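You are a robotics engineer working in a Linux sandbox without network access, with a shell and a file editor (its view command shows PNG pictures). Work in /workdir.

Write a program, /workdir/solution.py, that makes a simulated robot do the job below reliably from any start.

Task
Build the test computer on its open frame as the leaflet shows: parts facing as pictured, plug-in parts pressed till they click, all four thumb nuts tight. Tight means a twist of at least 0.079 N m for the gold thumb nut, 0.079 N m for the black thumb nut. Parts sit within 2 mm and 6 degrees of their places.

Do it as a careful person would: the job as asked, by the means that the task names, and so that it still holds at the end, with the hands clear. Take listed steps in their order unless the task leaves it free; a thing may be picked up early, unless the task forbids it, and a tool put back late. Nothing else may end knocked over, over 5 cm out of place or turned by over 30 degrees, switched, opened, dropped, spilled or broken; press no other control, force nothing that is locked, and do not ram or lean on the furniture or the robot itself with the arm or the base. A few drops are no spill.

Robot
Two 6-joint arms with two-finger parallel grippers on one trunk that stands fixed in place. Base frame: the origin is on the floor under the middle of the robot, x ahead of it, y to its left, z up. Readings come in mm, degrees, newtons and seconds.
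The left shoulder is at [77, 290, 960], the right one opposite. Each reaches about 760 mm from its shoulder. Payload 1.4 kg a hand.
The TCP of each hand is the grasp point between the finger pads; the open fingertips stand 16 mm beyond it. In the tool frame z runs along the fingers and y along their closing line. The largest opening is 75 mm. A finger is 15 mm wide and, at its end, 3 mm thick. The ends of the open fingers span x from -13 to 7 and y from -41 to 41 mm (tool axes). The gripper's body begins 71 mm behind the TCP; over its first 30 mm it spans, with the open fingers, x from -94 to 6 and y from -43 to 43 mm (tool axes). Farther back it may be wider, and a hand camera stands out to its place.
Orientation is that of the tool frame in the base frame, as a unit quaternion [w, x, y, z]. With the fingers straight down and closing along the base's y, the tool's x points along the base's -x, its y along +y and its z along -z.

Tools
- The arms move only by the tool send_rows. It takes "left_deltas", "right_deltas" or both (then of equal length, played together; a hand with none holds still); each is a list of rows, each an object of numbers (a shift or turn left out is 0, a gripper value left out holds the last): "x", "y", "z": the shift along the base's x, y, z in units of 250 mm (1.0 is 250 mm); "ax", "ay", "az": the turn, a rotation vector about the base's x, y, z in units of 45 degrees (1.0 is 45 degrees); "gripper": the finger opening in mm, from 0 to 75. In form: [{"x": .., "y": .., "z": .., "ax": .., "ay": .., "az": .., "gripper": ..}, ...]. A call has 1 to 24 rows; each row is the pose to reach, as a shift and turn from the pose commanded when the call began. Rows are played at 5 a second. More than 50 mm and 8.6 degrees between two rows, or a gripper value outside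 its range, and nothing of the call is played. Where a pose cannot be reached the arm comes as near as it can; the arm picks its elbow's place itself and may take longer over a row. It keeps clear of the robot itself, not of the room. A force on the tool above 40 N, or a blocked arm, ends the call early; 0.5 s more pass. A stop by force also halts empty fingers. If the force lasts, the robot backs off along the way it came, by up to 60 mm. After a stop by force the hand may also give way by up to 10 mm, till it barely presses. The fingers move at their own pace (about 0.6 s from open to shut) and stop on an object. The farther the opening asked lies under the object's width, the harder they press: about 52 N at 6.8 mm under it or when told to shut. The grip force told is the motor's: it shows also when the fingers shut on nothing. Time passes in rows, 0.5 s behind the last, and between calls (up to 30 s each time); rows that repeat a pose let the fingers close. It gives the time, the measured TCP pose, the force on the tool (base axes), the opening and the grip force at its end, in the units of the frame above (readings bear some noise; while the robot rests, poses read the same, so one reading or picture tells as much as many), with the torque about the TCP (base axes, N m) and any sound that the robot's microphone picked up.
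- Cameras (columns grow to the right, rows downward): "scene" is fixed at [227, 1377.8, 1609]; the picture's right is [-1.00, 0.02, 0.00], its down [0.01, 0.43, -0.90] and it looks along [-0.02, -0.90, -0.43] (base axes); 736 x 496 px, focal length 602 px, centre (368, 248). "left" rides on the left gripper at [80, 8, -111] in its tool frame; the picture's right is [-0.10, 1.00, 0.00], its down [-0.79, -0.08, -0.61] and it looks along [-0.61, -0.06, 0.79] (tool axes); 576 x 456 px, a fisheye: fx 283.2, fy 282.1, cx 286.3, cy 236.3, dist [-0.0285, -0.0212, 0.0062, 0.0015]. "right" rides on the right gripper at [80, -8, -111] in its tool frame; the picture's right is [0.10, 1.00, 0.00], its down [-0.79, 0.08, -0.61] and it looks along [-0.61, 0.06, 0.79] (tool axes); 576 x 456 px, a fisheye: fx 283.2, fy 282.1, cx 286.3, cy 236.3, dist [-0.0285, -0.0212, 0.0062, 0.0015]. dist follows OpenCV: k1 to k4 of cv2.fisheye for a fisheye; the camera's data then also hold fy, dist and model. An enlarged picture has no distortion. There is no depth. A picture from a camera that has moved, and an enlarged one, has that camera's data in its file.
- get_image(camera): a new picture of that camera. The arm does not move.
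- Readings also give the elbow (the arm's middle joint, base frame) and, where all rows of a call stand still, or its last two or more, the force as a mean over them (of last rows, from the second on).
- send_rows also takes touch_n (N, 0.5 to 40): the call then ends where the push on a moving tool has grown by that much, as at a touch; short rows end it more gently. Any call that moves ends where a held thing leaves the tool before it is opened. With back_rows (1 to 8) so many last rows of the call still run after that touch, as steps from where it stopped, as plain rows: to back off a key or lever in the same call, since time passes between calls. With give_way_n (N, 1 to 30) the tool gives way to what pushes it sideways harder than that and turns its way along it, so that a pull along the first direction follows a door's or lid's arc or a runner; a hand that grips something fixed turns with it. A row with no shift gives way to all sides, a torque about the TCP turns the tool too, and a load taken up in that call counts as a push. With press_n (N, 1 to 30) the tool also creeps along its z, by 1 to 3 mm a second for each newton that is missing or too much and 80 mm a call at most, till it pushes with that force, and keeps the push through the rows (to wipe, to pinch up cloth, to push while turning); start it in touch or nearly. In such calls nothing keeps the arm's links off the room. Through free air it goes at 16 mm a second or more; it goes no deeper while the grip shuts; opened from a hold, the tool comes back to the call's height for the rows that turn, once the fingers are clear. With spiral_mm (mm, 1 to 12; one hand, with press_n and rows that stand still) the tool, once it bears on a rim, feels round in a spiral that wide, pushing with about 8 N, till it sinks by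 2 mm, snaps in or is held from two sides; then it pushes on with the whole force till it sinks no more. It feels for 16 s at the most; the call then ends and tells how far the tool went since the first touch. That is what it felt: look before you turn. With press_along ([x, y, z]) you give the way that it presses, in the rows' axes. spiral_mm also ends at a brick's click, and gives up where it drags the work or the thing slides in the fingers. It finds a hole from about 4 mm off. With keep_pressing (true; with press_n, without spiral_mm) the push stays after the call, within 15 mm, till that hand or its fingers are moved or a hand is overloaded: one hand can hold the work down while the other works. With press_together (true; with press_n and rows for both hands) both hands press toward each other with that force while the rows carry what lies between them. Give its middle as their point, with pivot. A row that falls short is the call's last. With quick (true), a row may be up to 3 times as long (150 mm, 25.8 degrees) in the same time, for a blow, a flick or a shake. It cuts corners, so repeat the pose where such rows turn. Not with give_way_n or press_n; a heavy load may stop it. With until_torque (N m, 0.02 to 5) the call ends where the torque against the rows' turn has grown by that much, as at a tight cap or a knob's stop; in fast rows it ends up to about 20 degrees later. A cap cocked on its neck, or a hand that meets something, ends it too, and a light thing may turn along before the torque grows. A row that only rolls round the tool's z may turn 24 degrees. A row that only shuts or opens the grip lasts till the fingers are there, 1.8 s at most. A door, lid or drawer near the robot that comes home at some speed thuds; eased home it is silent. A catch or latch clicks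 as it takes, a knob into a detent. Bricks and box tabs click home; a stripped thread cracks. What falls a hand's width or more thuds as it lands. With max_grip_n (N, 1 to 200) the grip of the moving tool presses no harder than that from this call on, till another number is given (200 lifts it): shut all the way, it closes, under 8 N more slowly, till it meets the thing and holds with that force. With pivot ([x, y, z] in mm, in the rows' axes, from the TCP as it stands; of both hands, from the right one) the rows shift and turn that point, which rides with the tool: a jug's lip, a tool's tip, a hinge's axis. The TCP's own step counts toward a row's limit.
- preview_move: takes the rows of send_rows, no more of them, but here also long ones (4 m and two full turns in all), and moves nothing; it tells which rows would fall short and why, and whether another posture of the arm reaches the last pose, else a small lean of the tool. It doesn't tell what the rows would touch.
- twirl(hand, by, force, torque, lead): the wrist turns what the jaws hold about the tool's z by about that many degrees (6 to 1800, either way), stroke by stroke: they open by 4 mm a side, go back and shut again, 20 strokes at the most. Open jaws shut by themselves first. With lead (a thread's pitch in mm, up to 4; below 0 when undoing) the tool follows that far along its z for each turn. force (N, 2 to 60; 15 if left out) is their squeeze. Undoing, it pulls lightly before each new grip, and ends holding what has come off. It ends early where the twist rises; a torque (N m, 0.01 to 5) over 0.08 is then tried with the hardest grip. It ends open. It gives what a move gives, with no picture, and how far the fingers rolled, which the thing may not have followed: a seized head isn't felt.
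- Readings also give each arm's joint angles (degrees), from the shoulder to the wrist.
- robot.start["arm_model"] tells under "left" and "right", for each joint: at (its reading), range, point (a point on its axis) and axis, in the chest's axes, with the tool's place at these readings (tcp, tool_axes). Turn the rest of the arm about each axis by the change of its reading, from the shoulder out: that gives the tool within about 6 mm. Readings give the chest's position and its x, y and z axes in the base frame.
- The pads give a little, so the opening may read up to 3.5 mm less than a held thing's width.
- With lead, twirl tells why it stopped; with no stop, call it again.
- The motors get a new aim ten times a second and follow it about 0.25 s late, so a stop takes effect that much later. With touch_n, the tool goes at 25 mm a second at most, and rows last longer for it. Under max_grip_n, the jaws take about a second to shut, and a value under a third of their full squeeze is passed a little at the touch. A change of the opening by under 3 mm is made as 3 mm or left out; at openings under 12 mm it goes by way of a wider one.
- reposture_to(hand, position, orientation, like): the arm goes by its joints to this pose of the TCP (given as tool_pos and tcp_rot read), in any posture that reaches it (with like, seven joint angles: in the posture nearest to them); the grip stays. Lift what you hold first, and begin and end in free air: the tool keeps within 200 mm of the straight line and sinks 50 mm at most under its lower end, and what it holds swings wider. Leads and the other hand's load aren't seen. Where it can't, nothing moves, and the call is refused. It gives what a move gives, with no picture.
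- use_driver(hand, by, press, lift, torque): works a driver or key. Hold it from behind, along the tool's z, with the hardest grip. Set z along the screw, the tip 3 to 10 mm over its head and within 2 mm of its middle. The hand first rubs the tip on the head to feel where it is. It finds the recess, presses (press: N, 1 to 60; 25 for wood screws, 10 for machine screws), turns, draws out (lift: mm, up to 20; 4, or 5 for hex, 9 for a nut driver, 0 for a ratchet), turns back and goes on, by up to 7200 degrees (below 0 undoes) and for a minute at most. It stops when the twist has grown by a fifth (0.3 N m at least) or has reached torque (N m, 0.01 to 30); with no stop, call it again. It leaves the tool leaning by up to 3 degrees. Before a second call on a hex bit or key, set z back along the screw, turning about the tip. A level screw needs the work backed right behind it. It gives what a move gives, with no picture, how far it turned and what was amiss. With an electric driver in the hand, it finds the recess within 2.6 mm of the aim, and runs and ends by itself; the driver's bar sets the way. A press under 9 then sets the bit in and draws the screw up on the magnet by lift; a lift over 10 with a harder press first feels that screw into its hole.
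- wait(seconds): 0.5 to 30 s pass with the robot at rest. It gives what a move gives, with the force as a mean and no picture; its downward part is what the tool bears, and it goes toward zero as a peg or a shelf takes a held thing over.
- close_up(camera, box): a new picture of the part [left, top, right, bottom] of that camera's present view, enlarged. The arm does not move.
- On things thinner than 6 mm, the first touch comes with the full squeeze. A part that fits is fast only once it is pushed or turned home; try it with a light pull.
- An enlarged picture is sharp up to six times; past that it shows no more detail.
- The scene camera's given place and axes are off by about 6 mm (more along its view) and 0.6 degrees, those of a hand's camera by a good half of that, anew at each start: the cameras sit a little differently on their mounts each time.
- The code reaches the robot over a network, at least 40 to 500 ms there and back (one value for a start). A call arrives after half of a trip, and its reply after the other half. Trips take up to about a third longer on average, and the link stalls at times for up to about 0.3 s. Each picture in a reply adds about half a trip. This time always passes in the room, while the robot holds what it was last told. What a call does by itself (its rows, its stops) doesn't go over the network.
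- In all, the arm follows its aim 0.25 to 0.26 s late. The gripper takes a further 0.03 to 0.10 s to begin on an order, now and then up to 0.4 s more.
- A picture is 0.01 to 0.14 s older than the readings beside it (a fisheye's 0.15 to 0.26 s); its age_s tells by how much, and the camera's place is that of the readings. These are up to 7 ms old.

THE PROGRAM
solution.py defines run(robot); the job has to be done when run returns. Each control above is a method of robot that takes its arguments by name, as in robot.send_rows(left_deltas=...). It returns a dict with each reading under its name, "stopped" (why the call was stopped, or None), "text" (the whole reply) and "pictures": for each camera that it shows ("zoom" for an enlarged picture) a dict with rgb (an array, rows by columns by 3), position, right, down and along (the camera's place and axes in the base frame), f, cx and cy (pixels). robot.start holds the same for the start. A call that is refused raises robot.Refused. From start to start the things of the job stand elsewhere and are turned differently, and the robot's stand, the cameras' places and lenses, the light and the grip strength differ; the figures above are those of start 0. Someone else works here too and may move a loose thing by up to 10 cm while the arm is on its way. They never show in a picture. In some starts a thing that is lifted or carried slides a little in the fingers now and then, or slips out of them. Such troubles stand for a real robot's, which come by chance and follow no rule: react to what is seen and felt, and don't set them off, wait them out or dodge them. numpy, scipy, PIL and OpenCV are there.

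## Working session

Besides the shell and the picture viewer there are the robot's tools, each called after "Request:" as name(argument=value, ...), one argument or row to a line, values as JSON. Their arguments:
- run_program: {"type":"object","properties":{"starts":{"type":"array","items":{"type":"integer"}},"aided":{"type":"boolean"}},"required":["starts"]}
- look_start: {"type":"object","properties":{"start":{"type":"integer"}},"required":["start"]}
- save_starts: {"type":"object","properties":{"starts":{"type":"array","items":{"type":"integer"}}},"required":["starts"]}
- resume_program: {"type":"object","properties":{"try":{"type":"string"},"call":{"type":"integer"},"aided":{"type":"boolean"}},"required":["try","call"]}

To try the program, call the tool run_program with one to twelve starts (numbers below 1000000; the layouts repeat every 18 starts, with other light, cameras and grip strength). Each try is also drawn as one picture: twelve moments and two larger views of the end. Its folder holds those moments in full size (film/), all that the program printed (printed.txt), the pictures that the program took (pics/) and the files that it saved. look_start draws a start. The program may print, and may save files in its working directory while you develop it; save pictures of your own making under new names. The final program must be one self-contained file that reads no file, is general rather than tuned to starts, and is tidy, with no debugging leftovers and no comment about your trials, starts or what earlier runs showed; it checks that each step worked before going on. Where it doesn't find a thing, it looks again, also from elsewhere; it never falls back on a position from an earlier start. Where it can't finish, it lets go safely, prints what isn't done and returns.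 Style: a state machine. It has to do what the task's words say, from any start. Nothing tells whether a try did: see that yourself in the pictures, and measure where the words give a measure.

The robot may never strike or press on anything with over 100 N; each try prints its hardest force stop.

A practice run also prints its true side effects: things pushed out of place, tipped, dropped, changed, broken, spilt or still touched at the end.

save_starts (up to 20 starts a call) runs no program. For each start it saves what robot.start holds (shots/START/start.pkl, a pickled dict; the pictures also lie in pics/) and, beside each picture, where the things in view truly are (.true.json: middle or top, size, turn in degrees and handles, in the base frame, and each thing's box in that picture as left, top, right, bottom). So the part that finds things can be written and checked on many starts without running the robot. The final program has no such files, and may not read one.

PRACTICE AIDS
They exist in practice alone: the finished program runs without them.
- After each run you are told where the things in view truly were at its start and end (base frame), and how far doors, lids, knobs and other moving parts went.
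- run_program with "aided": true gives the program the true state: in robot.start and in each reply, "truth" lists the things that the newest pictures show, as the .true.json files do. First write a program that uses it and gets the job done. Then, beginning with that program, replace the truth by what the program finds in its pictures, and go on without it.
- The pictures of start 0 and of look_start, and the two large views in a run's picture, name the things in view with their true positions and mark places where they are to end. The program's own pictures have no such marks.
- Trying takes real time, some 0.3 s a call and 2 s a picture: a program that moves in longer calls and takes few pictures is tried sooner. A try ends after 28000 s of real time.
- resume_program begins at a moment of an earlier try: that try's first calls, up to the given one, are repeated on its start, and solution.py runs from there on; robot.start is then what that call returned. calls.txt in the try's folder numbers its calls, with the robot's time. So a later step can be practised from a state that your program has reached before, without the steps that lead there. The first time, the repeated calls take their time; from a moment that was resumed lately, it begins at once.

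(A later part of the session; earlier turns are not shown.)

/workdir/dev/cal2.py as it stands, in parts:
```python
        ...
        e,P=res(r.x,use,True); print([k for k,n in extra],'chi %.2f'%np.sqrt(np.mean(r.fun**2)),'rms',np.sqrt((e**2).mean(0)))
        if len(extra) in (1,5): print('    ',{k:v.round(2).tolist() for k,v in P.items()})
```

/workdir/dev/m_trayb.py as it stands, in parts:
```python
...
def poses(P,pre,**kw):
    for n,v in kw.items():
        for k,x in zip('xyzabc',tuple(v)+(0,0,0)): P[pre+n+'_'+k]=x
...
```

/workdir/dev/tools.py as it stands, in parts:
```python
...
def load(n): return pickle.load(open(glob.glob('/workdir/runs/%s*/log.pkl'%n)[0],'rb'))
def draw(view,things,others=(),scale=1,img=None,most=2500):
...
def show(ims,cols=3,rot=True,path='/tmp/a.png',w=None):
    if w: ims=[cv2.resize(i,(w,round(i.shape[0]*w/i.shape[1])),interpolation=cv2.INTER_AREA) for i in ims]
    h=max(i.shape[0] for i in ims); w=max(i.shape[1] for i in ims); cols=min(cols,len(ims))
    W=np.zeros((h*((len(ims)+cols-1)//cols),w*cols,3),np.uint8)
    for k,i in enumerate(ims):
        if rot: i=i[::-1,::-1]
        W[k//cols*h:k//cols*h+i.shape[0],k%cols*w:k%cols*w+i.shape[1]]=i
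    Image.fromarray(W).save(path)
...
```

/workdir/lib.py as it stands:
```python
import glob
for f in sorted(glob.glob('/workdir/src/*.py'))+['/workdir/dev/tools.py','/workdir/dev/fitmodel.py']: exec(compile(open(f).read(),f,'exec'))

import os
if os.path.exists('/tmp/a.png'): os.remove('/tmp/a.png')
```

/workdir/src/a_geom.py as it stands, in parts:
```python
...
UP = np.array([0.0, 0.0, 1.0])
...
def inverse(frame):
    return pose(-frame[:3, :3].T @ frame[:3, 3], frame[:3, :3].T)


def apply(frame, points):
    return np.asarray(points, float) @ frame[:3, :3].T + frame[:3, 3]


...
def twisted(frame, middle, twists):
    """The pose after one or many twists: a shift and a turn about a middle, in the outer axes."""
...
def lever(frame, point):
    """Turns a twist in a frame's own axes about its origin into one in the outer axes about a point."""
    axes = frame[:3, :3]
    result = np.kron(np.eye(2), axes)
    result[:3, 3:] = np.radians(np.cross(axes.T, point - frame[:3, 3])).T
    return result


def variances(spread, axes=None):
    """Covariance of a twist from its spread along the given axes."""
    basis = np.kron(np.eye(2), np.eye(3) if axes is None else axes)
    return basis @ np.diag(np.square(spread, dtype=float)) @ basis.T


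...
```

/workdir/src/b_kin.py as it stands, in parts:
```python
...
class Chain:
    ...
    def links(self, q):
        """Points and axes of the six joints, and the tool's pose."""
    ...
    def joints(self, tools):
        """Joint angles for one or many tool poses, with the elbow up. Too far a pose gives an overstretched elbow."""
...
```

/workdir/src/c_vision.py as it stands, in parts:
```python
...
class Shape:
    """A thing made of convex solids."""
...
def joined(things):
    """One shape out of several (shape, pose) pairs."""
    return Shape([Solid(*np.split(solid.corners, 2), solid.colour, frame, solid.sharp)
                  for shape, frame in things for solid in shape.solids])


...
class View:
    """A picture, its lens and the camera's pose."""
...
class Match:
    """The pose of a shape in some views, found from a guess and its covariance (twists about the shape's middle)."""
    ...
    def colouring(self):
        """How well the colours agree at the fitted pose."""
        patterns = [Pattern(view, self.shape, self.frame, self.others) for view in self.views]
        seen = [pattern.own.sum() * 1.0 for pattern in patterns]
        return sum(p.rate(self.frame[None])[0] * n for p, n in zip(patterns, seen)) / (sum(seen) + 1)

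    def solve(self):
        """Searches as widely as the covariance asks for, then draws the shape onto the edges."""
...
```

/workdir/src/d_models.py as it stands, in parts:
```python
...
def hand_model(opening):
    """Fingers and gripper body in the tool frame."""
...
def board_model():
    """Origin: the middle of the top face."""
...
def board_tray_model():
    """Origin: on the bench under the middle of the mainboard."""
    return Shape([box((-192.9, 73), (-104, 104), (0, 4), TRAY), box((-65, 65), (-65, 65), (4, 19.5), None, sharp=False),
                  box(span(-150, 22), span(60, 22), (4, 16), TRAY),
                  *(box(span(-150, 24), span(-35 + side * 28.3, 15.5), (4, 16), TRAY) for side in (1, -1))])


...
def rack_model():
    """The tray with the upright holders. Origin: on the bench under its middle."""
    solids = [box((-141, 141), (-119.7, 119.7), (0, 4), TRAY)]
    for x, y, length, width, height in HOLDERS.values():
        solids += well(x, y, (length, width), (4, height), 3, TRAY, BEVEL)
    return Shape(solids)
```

```bash
cd /workdir && rm -rf .gitignore && sed -i "s/^    for extra in .*/    for extra in ([('sag',6),('gain',6),('base',6),('back',6)],):/; s/if len(extra) in (1,5)/if 1/" dev/cal2.py && python3 dev/cal2.py
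```

```text
== 013_start0 left 36
['sag', 'gain', 'base', 'back'] chi 3.26 rms [0.63 1.21 0.82 0.2  0.22 0.18]
     {'off': [0.46, 0.3, 1.39, 2.01, 1.29, 1.88], 'cam': [1.32, -0.44, -5.96, 0.28, -0.34, -1.53], 'sag': [0.0, -0.24, 0.11, 2.04, -5.7, 20.51], 'gain': [0.03, 0.34, -0.28, -0.16, -1.62, 0.01], 'base': [15.08, 2.72, -1.75, -0.2, -0.78, -0.46], 'back': [-0.11, -0.08, -0.01, 0.05, 0.02, -0.05]}
== 013_start0 right 30
['sag', 'gain', 'base', 'back'] chi 2.57 rms [0.97 1.12 1.14 0.25 0.22 0.15]
     {'off': [-0.1, 0.14, 2.74, 2.54, -0.48, -2.38], 'cam': [0.37, -1.95, 7.15, 0.01, -0.22, -0.85], 'sag': [-0.0, 0.81, -1.95, 6.84, 2.68, 4.55], 'gain': [-0.18, -0.53, 0.15, 0.91, -0.08, -0.03], 'base': [16.11, 1.77, 5.15, -0.2, -1.24, -0.09], 'back': [-0.13, -0.06, -0.0, -0.06, -0.11, -0.04]}
== 013_start15 left 27
['sag', 'gain', 'base', 'back'] chi 3.19 rms [1.94 0.76 4.64 0.43 0.21 0.2 ]
     {'off': [0.18, 0.73, -0.61, -3.53, 1.77, -2.06], 'cam': [-0.71, 3.09, -3.09, -0.28, -0.08, -0.26], 'sag': [0.0, -0.03, -0.04, 0.35, -4.87, 15.21], 'gain': [-0.27, 0.28, -0.1, -0.32, -1.29, -0.02], 'base': [-19.14, -3.2, -4.17, -0.18, -0.78, -0.18], 'back': [-0.1, 0.01, 0.01, 0.04, 0.06, -0.03]}
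== 013_start15 right 28
['sag', 'gain', 'base', 'back'] chi 2.00 rms [0.58 1.71 1.13 0.51 0.15 0.13]
     {'off': [-0.14, 0.65, -0.84, -5.14, -1.09, 0.68], 'cam': [-2.53, 1.72, 2.75, -0.03, -0.07, -0.62], 'sag': [-0.0, -0.11, 0.74, -0.02, -6.8, 6.96], 'gain': [-0.21, 0.13, -0.19, -0.15, -1.81, -0.05], 'base': [-23.6, 0.14, 3.08, -0.39, -0.47, -0.14], 'back': [-0.08, -0.01, 0.01, -0.02, 0.02, -0.0]}
```

```bash
cd /workdir && cat > src/e_world.py <<'EOF'


# ------------------------------------------------------- what is known, and how well

class Belief:
    """A Kalman filter over the arms' calibration and the poses of all things."""

    def __init__(self):
        self.covariance = np.zeros((0, 0))
        self.members = []

    def enrol(self, member, covariance):
        size = len(self.covariance)
        member.slot = slice(size, size + len(covariance))
        self.covariance = np.pad(self.covariance, (0, len(covariance)))
        self.members.append(member)
        self.reset(member, covariance)

    def reset(self, member, covariance):
        self.covariance[member.slot] = self.covariance[:, member.slot] = 0.0
        self.covariance[member.slot, member.slot] = covariance

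    def loosen(self, member, covariance):
        self.covariance[member.slot, member.slot] += covariance

    def rows(self, member, block):
        result = np.zeros((len(block), len(self.covariance)))
        result[:, member.slot] = block
        return result

    def doubt(self, rows):
        return rows @ self.covariance @ rows.T

    def learn(self, rows, prior, value, posterior):
        """Takes in what has been learnt of a quantity: its prior covariance, its value and its new covariance."""
        gain = np.linalg.solve(prior, rows @ self.covariance).T
        change = gain @ value
        for member in self.members:
            member.correct(change[member.slot])
        self.covariance -= gain @ (prior - posterior) @ gain.T
        self.covariance = (self.covariance + self.covariance.T) / 2


class Posture:
    """Joint readings and the direction in which each joint moved last."""

    def __init__(self, q, trend):
        self.q, self.trend = np.array(q, float), np.array(trend, float)


class Calibration:
    """Where a hand and its camera truly are for given joint readings."""

    STAND, JOINTS, DRIFT, MOUNT = slice(0, 6), slice(6, 36), slice(30, 36), slice(36, 42)
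    WANDER = np.array([0.07, 0.1, 0.12, 0.25, 0.2, 0.2])
    SPREAD = np.concatenate([(1.0, 1.0, 2.0, 0.15, 0.15, 0.15), (0.5, 0.8, 1.5, 3.0, 1.8, 2.0),
                             (0.2, 0.4, 0.3, 0.6, 1.2, 0.3), (0.01, 0.6, 1.0, 3.0, 5.0, 12.0),
                             (0.08, 0.05, 0.03, 0.05, 0.06, 0.05), WANDER, (3.0, 3.0, 3.5, 0.35, 0.35, 0.5)])
    USUAL = np.array([0.0, 30.0, 80.0, 50.0, 90.0, 0.0])

    def __init__(self, chain, mount, belief):
        self.chain, self.mount, self.belief = chain, mount, belief
        self.values = np.zeros(len(self.SPREAD))
        belief.enrol(self, np.diag(self.SPREAD ** 2))

    def correct(self, change):
        self.values = self.values + change

    def terms(self, posture):
        """Each joint's error is made of an offset, a scale error, sag, backlash and a slow drift."""
        points, hinges, tool = self.chain.links(posture.q)
        weight = (np.cross(UP, apply(tool, (-35.0, 0.0, -95.0)) - points) * hinges).sum(1) / 300
        return np.hstack([np.eye(6), np.diag((posture.q - self.USUAL) / 50), np.diag(weight),
                          np.diag(posture.trend), np.eye(6)])

    def stand(self):
        return twisted(np.eye(4), self.chain.base, self.values[self.STAND])

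    def errors(self, posture):
        return self.terms(posture) @ self.values[self.JOINTS]

    def tool(self, posture):
        return self.stand() @ self.chain.tool(posture.q + self.errors(posture))

    def eye(self, posture):
        return self.tool(posture) @ twisted(self.mount, self.mount[:3, 3], self.values[self.MOUNT])

    def tool_rows(self, posture, point):
        """How the hand's twist about a point depends on the filter's state."""
        points, hinges, _ = self.chain.links(posture.q + self.errors(posture))
        points, hinges = apply(self.stand(), points), hinges @ self.stand()[:3, :3].T
        block = np.zeros((6, len(self.values)))
        block[:, self.STAND] = lever(pose(points[0]), point)
        block[:, self.JOINTS] = np.vstack([np.radians(np.cross(hinges, point - points)).T, hinges.T]) @ self.terms(posture)
        return self.belief.rows(self, block)

    def eye_rows(self, posture, point):
        rows = self.tool_rows(posture, point)
        rows[:, self.slot][:, self.MOUNT] = lever(pose(self.eye(posture)[:3, 3], self.tool(posture)[:3, :3]), point)
        return rows

    def wander(self, distance):
        """Lets the drift forget itself over a distance (degrees) that the joints have moved."""
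        keep = math.exp(-distance / 60.0)
        index = np.arange(self.slot.start, self.slot.stop)[self.DRIFT]
        covariance = self.belief.covariance
        covariance[index] *= keep
        covariance[:, index] *= keep
        covariance[index, index] += (1 - keep ** 2) * self.WANDER ** 2
        self.values[self.DRIFT] *= keep

    def exact(self, tool, trend=np.zeros(6)):
        """Joint readings at which the hand truly has a pose."""
        true = q = self.chain.joints(inverse(self.stand()) @ tool)
        for _ in range(3):
            q = true - self.errors(Posture(q, trend))
        return q

    def leeway(self, tools):
        """Degrees of room that the joints have at many true poses."""
        true = self.chain.joints(inverse(self.stand()) @ tools)
        offsets, scales = self.values[self.JOINTS].reshape(5, 6)[:2]
        return np.minimum(leeway(true - offsets - scales * (true - self.USUAL) / 50), 2.0 * (true[..., 2] - 14.5))


class Thing:
    """A thing on the bench or in a hand. Its pose is kept in the world, or in the tool frame while it is held."""

    def __init__(self, name, kind, belief):
        self.name, self.kind, self.shape, self.belief = name, kind, kind.shape, belief
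        self.local, self.hand = None, None
        belief.enrol(self, np.zeros((6, 6)))

    @property
    def pose(self):
        return self.local if self.hand is None else self.hand.tool @ self.local

    @property
    def middle(self):
        return apply(self.pose, self.shape.middle)

    def put(self, local, covariance, hand=None):
        self.local, self.hand = local, hand
        self.belief.reset(self, covariance)

    def correct(self, change):
        if self.local is not None:
            self.local = twisted(self.local, apply(self.local, self.shape.middle), change)

    def rows(self, point):
        """How the thing's twist about a point depends on the filter's state."""
        if self.hand is None:
            return self.belief.rows(self, lever(pose(self.middle), point))
        own = self.belief.rows(self, lever(pose(self.middle, self.hand.tool[:3, :3]), point))
        return own + self.hand.calibration.tool_rows(self.hand.posture, point)
EOF
python3 - <<'EOF'
exec(open('lib.py').read())
st,L=load('020_start8')
MAT=(110,138,152)
bench=joined([(Shape([box((-240,560),(-1200,175),(-30,0),MAT)]),np.eye(4)),(board_tray_model(),np.eye(4)),(rack_model(),pose((-51.9,-535,0)))])
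T=pose((615,245,740)); ims=[];V=[]
import time
for k in (0,1,3,4,6,7):
    e=L[k]; v=View(e['pic']); t=time.time()
    oth=[(hand_model(75),e['T']),(board_model(),T@pose((0,0,21.6)))]
    mid=apply(T,bench.middle); A=lever(pose(v.eye[:3,3]),mid)
    m=Match([v],bench,T,A@variances((15,10,10,2.5,2.5,2.5))@A.T,oth).solve()
    print(k,m.support,m.count,m.surprise,m.colouring(),time.time()-t)
    v.eye=T@inverse(m.frame)@v.eye; V.append(v)
    ims.append(draw(v,[(bench,T)],[(hand_model(75),v.eye@inverse(v.read)@e['T'])]+oth[1:]))
show(ims,3); pickle.dump(V,open('/tmp/V.pkl','wb'))
EOF
```

```text
0 0.5442299830516294 456 1.6314604886749369 0.4925816008979932 0.3616642951965332
1 0.5363749049362592 313 2.206096927970612 0.3667971558122796 0.36721110343933105
3 0.5263751246001098 377 0.647235290191606 0.45944291416425836 0.3218069076538086
4 0.5028992432167533 359 1.128867903431789 0.37798296887744676 0.2928040027618408
6 0.5645895809375117 499 2.4801090251318043 0.3406122170192109 0.32405734062194824
7 0.5577937701525356 357 1.990249775696878 0.3548477526597969 0.29144954681396484
```

View /tmp/a.png

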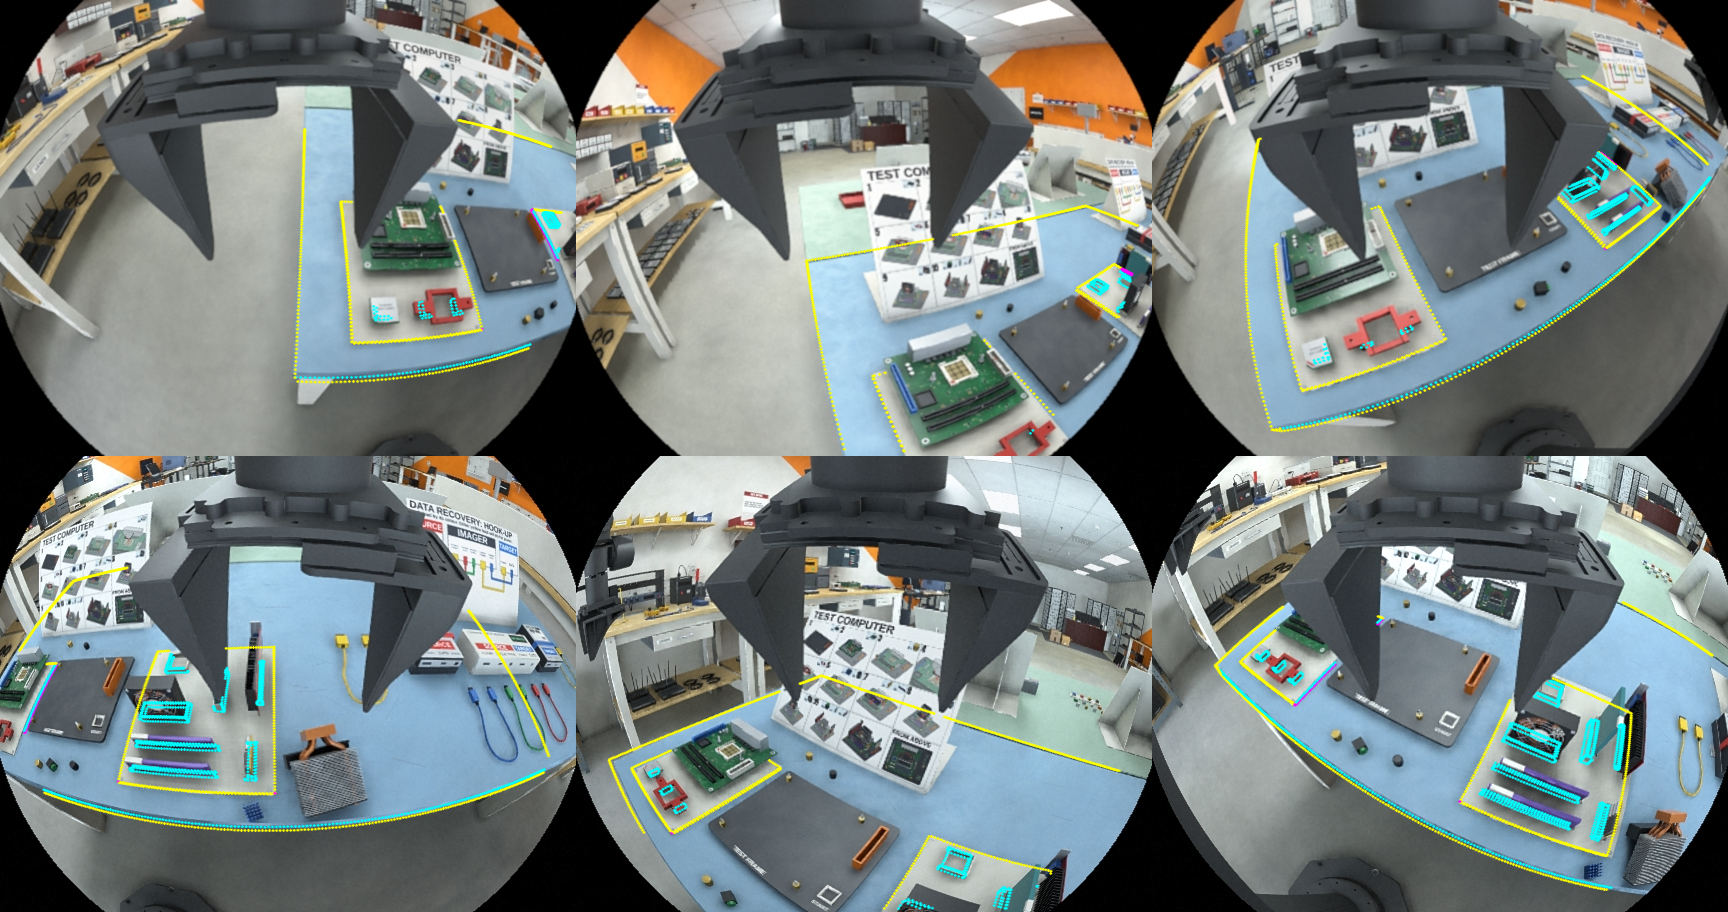

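```bash
cd /workdir && ls -la . src dev && wc -l src/*.py
```

```text
.:
total 72
drwxr-xr-x  9 agent agent 4096 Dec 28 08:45 .
drwxr-xr-x 22 root  root  4096 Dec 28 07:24 ..
drwxr-xr-x  2 agent agent 4096 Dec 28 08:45 dev
-rw-r--r--  1 agent agent  523 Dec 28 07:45 dump.py
-rw-r--r--  1 agent agent  221 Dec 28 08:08 lib.py
-rwxr-xr-x  1 agent agent  597 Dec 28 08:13 m.py
drwxr-xr-x  2 agent agent 4096 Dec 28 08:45 old
drwxr-xr-x  2 agent agent 4096 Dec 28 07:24 pics
drwxr-xr-x 36 agent agent 4096 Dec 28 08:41 runs
drwxr-xr-x 20 agent agent 4096 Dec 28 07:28 shots
-rw-r--r--  1 agent agent 9464 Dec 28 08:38 solution.py
drwxr-xr-x  2 agent agent 4096 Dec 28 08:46 src
drwxr-xr-x  3 agent agent 4096 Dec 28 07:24 start0
-rw-r--r--  1 agent agent  710 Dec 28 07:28 tab.py

dev:
total 248
drwxr-xr-x 2 agent agent  4096 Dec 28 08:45 .
drwxr-xr-x 9 agent agent  4096 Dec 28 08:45 ..
-rw-r--r-- 1 agent agent  1404 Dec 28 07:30 base0.py
-rw-r--r-- 1 agent agent  3899 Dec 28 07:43 base1.py
-rw-r--r-- 1 agent agent  2584 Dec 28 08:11 board.pkl
-rw-r--r-- 1 agent agent  1928 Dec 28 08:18 cal1.py
-rw-r--r-- 1 agent agent  2139 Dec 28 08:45 cal2.py
-rw-r--r-- 1 agent agent 71068 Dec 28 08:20 cal_013_start0.pkl
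-rw-r--r-- 1 agent agent 71068 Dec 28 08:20 cal_013_start15.pkl
-rw-r--r-- 1 agent agent  5269 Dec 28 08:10 fitmodel.py
-rw-r--r-- 1 agent agent  1645 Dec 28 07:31 kin.py
-rw-r--r-- 1 agent agent  1746 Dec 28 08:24 layouts.py
-rw-r--r-- 1 agent agent  3538 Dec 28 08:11 m_board.py
-rw-r--r-- 1 agent agent  1932 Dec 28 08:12 m_cpu.py
-rw-r--r-- 1 agent agent  1388 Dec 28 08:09 m_finger.py
-rw-r--r-- 1 agent agent  1593 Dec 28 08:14 m_frame.py
-rw-r--r-- 1 agent agent  1445 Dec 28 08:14 m_small.py
-rw-r--r-- 1 agent agent  4836 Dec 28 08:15 m_trayb.py
-rw-r--r-- 1 agent agent  2791 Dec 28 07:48 raw.py
-rw-r--r-- 1 agent agent  2226 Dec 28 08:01 tools.py
-rw-r--r-- 1 agent agent  6972 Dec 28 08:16 trayb.pkl
-rw-r--r-- 1 agent agent  3202 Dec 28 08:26 x1.py
-rw-r--r-- 1 agent agent  1766 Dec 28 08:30 x2.py
-rw-r--r-- 1 agent agent  1970 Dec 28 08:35 x3.py
-rw-r--r-- 1 agent agent   797 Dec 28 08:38 x4.py

src:
total 64
drwxr-xr-x 2 agent agent  4096 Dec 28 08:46 .
drwxr-xr-x 9 agent agent  4096 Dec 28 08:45 ..
-rw-r--r-- 1 agent agent  4043 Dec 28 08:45 a_geom.py
-rw-r--r-- 1 agent agent  3414 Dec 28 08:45 b_kin.py
-rw-r--r-- 1 agent agent 25109 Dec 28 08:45 c_vision.py
-rw-r--r-- 1 agent agent  9109 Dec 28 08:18 d_models.py
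-rw-r--r-- 1 agent agent  6650 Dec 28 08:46 e_world.py
  140 src/a_geom.py
   68 src/b_kin.py
  478 src/c_vision.py
  180 src/d_models.py
  155 src/e_world.py
 1021 total
```

```bash
cd /workdir && cat src/a_geom.py src/b_kin.py
```

```text
import copy
import math

import cv2
import numpy as np
from scipy.spatial.transform import Rotation

# ------------------------------------------------------------------ geometry
# Poses are 4x4 matrices, lengths are millimetres and angles are degrees.

UP = np.array([0.0, 0.0, 1.0])


def turn(vector):
    """Rotation matrix of a rotation vector."""
    return cv2.Rodrigues(np.radians(np.asarray(vector, float)))[0]


def turn_of(matrix):
    """Rotation vector of a rotation matrix or pose."""
    return Rotation.from_matrix(matrix[:3, :3]).as_rotvec(degrees=True)


def rx(angle):
    return turn((angle, 0, 0))


def ry(angle):
    return turn((0, angle, 0))


def rz(angle):
    return turn((0, 0, angle))


def pose(place=(0, 0, 0), axes=None):
    result = np.eye(4)
    result[:3, 3] = place
    if axes is not None:
        result[:3, :3] = axes
    return result


def inverse(frame):
    return pose(-frame[:3, :3].T @ frame[:3, 3], frame[:3, :3].T)


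def apply(frame, points):
    return np.asarray(points, float) @ frame[:3, :3].T + frame[:3, 3]


def shifted(frame, shift):
    """The pose moved along the outer axes."""
    return pose(frame[:3, 3] + shift, frame[:3, :3])


def raised(frame, height):
    return shifted(frame, UP * height)


def turned_about(frame, point, axes):
    """The pose turned about a point, both given in the outer axes."""
    return pose(point + axes @ (frame[:3, 3] - point), axes @ frame[:3, :3])


def placed(frames, points):
    """The same points under many poses."""
    return points @ np.swapaxes(frames[..., :3, :3], -1, -2) + frames[..., None, :3, 3]


def twisted(frame, middle, twists):
    """The pose after one or many twists: a shift and a turn about a middle, in the outer axes."""
    axes = Rotation.from_rotvec(twists[..., 3:], degrees=True).as_matrix()
    result = np.tile(np.eye(4), twists.shape[:-1] + (1, 1))
    result[..., :3, :3] = axes @ frame[:3, :3]
    result[..., :3, 3] = middle + twists[..., :3] + axes @ (frame[:3, 3] - middle)
    return result


def lever(frame, point):
    """Turns a twist in a frame's own axes about its origin into one in the outer axes about a point."""
    axes = frame[:3, :3]
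    result = np.kron(np.eye(2), axes)
    result[:3, 3:] = np.radians(np.cross(axes.T, point - frame[:3, 3])).T
    return result


def variances(spread, axes=None):
    """Covariance of a twist from its spread along the given axes."""
    basis = np.kron(np.eye(2), np.eye(3) if axes is None else axes)
    return basis @ np.diag(np.square(spread, dtype=float)) @ basis.T


def spaced(points, order, distance, count):
    """Indices of the first points in an order that keep a distance from each other."""
    chosen = []
    for index in order:
        if not chosen or np.linalg.norm(points[chosen] - points[index], axis=1).min() > distance:
            chosen.append(index)
            if len(chosen) == count:
                break
    return chosen


def blend(first, second, share):
    swing = turn_of(second[:3, :3] @ first[:3, :3].T)
    return pose(first[:3, 3] + share * (second[:3, 3] - first[:3, 3]), turn(share * swing) @ first[:3, :3])


def gap(first, second):
    """Distance and angle between two poses."""
    return norm(first[:3, 3] - second[:3, 3]), norm(turn_of(first[:3, :3] @ second[:3, :3].T))


def heading(frame):
    return math.degrees(math.atan2(frame[1, 0], frame[0, 0]))


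def lean(frame):
    """Angle between a pose's z axis and the vertical."""
    return math.degrees(math.acos(np.clip(frame[2, 2], -1, 1)))


def wrap(angle, period=360.0):
    return (angle + period / 2) % period - period / 2


def norm(vector):
    return float(np.linalg.norm(vector))


def unit(vectors):
    vectors = np.asarray(vectors, float)
    return vectors / (np.linalg.norm(vectors, axis=-1, keepdims=True) + 1e-12)


def hand_axes(yaw=0.0, pitch=0.0, roll=0.0):
    """Tool axes: fingers down, rolled sideways, pitched forward, then turned about the vertical."""
    return rz(yaw) @ ry(-pitch) @ rx(roll) @ np.diag([-1.0, 1.0, -1.0])


# ---------------------------------------------------------------- kinematics

JOINT_LOW = np.array([-100.0, -88.0, 2.0, -88.0, 12.0, -118.0])
JOINT_HIGH = np.array([100.0, 118.0, 165.0, 88.0, 168.0, 118.0])
UPPER_ARM = 264.0
FOREARM = np.array([245.0, 0.0, 60.0])
WRIST_LINK = 74.0
WRIST_TO_TCP = np.array([44.0, 0.0, 166.3])
FLANGE = np.array([[0.0, 0.0, 1.0], [0.0, 1.0, 0.0], [-1.0, 0.0, 0.0]])


class Chain:
    """Forward and inverse kinematics of one arm."""

    def __init__(self, side):
        self.mirror = 1.0 if side == "left" else -1.0
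        self.base = np.array([60.0, 300.0 * self.mirror, 960.0])

    def links(self, q):
        """Points and axes of the six joints, and the tool's pose."""
        m = self.mirror
        swing = rz(-m * q[0])
        shoulder = self.base + swing[:, 0] * 20.0
        elbow = shoulder + swing @ ry(q[1])[:, 2] * UPPER_ARM
        knuckle = elbow + swing @ ry(q[1] + q[2] - 90) @ FOREARM
        link = swing @ ry(q[1] + q[2] + q[3] - 90)
        wrist = knuckle + link[:, 0] * WRIST_LINK
        axes = link @ rz(m * (q[4] - 90)) @ rx(-m * q[5]) @ FLANGE
        points = np.array([self.base, shoulder, elbow, knuckle, wrist, wrist])
        side = swing[:, 1]
        hinges = np.array([-m * UP, side, side, side, m * link[:, 2], -m * axes[:, 2]])
        return points, hinges, pose(wrist + axes @ WRIST_TO_TCP, axes)

    def tool(self, q):
        return self.links(q)[2]

    def jacobian(self, q):
        """Shift (mm) and turn (degrees) of the tool for one degree at each joint."""
        points, hinges, tool = self.links(q)
        return np.vstack([np.radians(np.cross(hinges, tool[:3, 3] - points)).T, hinges.T])

    def joints(self, tools):
        """Joint angles for one or many tool poses, with the elbow up. Too far a pose gives an overstretched elbow."""
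        m = self.mirror
        axes = tools[..., :3, :3]
        wrist = tools[..., :3, 3] - axes @ WRIST_TO_TCP - self.base
        azimuth = np.arctan2(wrist[..., 1], wrist[..., 0])
        cos, sin = np.cos(azimuth)[..., None], np.sin(azimuth)[..., None]
        rows = axes @ FLANGE.T
        forward, side = cos * rows[..., 0, :] + sin * rows[..., 1, :], cos * rows[..., 1, :] - sin * rows[..., 0, :]
        pitch = np.arctan2(-rows[..., 2, 0], forward[..., 0])
        bend = np.arcsin(np.clip(side[..., 0], -1, 1))
        roll = np.arctan2(-side[..., 2], side[..., 1])
        ahead = np.hypot(wrist[..., 0], wrist[..., 1]) - 20.0 - WRIST_LINK * np.cos(pitch)
        above = wrist[..., 2] + WRIST_LINK * np.sin(pitch)
        reach, fore = np.hypot(ahead, above), math.hypot(FOREARM[0], FOREARM[2])
        inner = np.arccos(np.clip((UPPER_ARM ** 2 + reach ** 2 - fore ** 2) / (2 * UPPER_ARM * reach), -1, 1))
        crook = np.arccos(np.clip((reach ** 2 - UPPER_ARM ** 2 - fore ** 2) / (2 * UPPER_ARM * fore), -1, 1))
        second = np.arctan2(ahead, above) - inner
        third = crook + math.atan2(FOREARM[2], FOREARM[0]) - np.maximum(reach / (UPPER_ARM + fore) - 1, 0)
        fourth = wrap(pitch + np.pi / 2 - second - third, 2 * np.pi)
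        return np.degrees(np.stack([-m * azimuth, second, third, fourth, np.pi / 2 + m * bend, -m * roll], -1))


def leeway(q):
    """Degrees left before a joint ends or the elbow is stretched; negative where out of reach."""
    return np.minimum(np.minimum(q - JOINT_LOW, JOINT_HIGH - q).min(-1), (q[..., 2] - 19.0) / 2)
```

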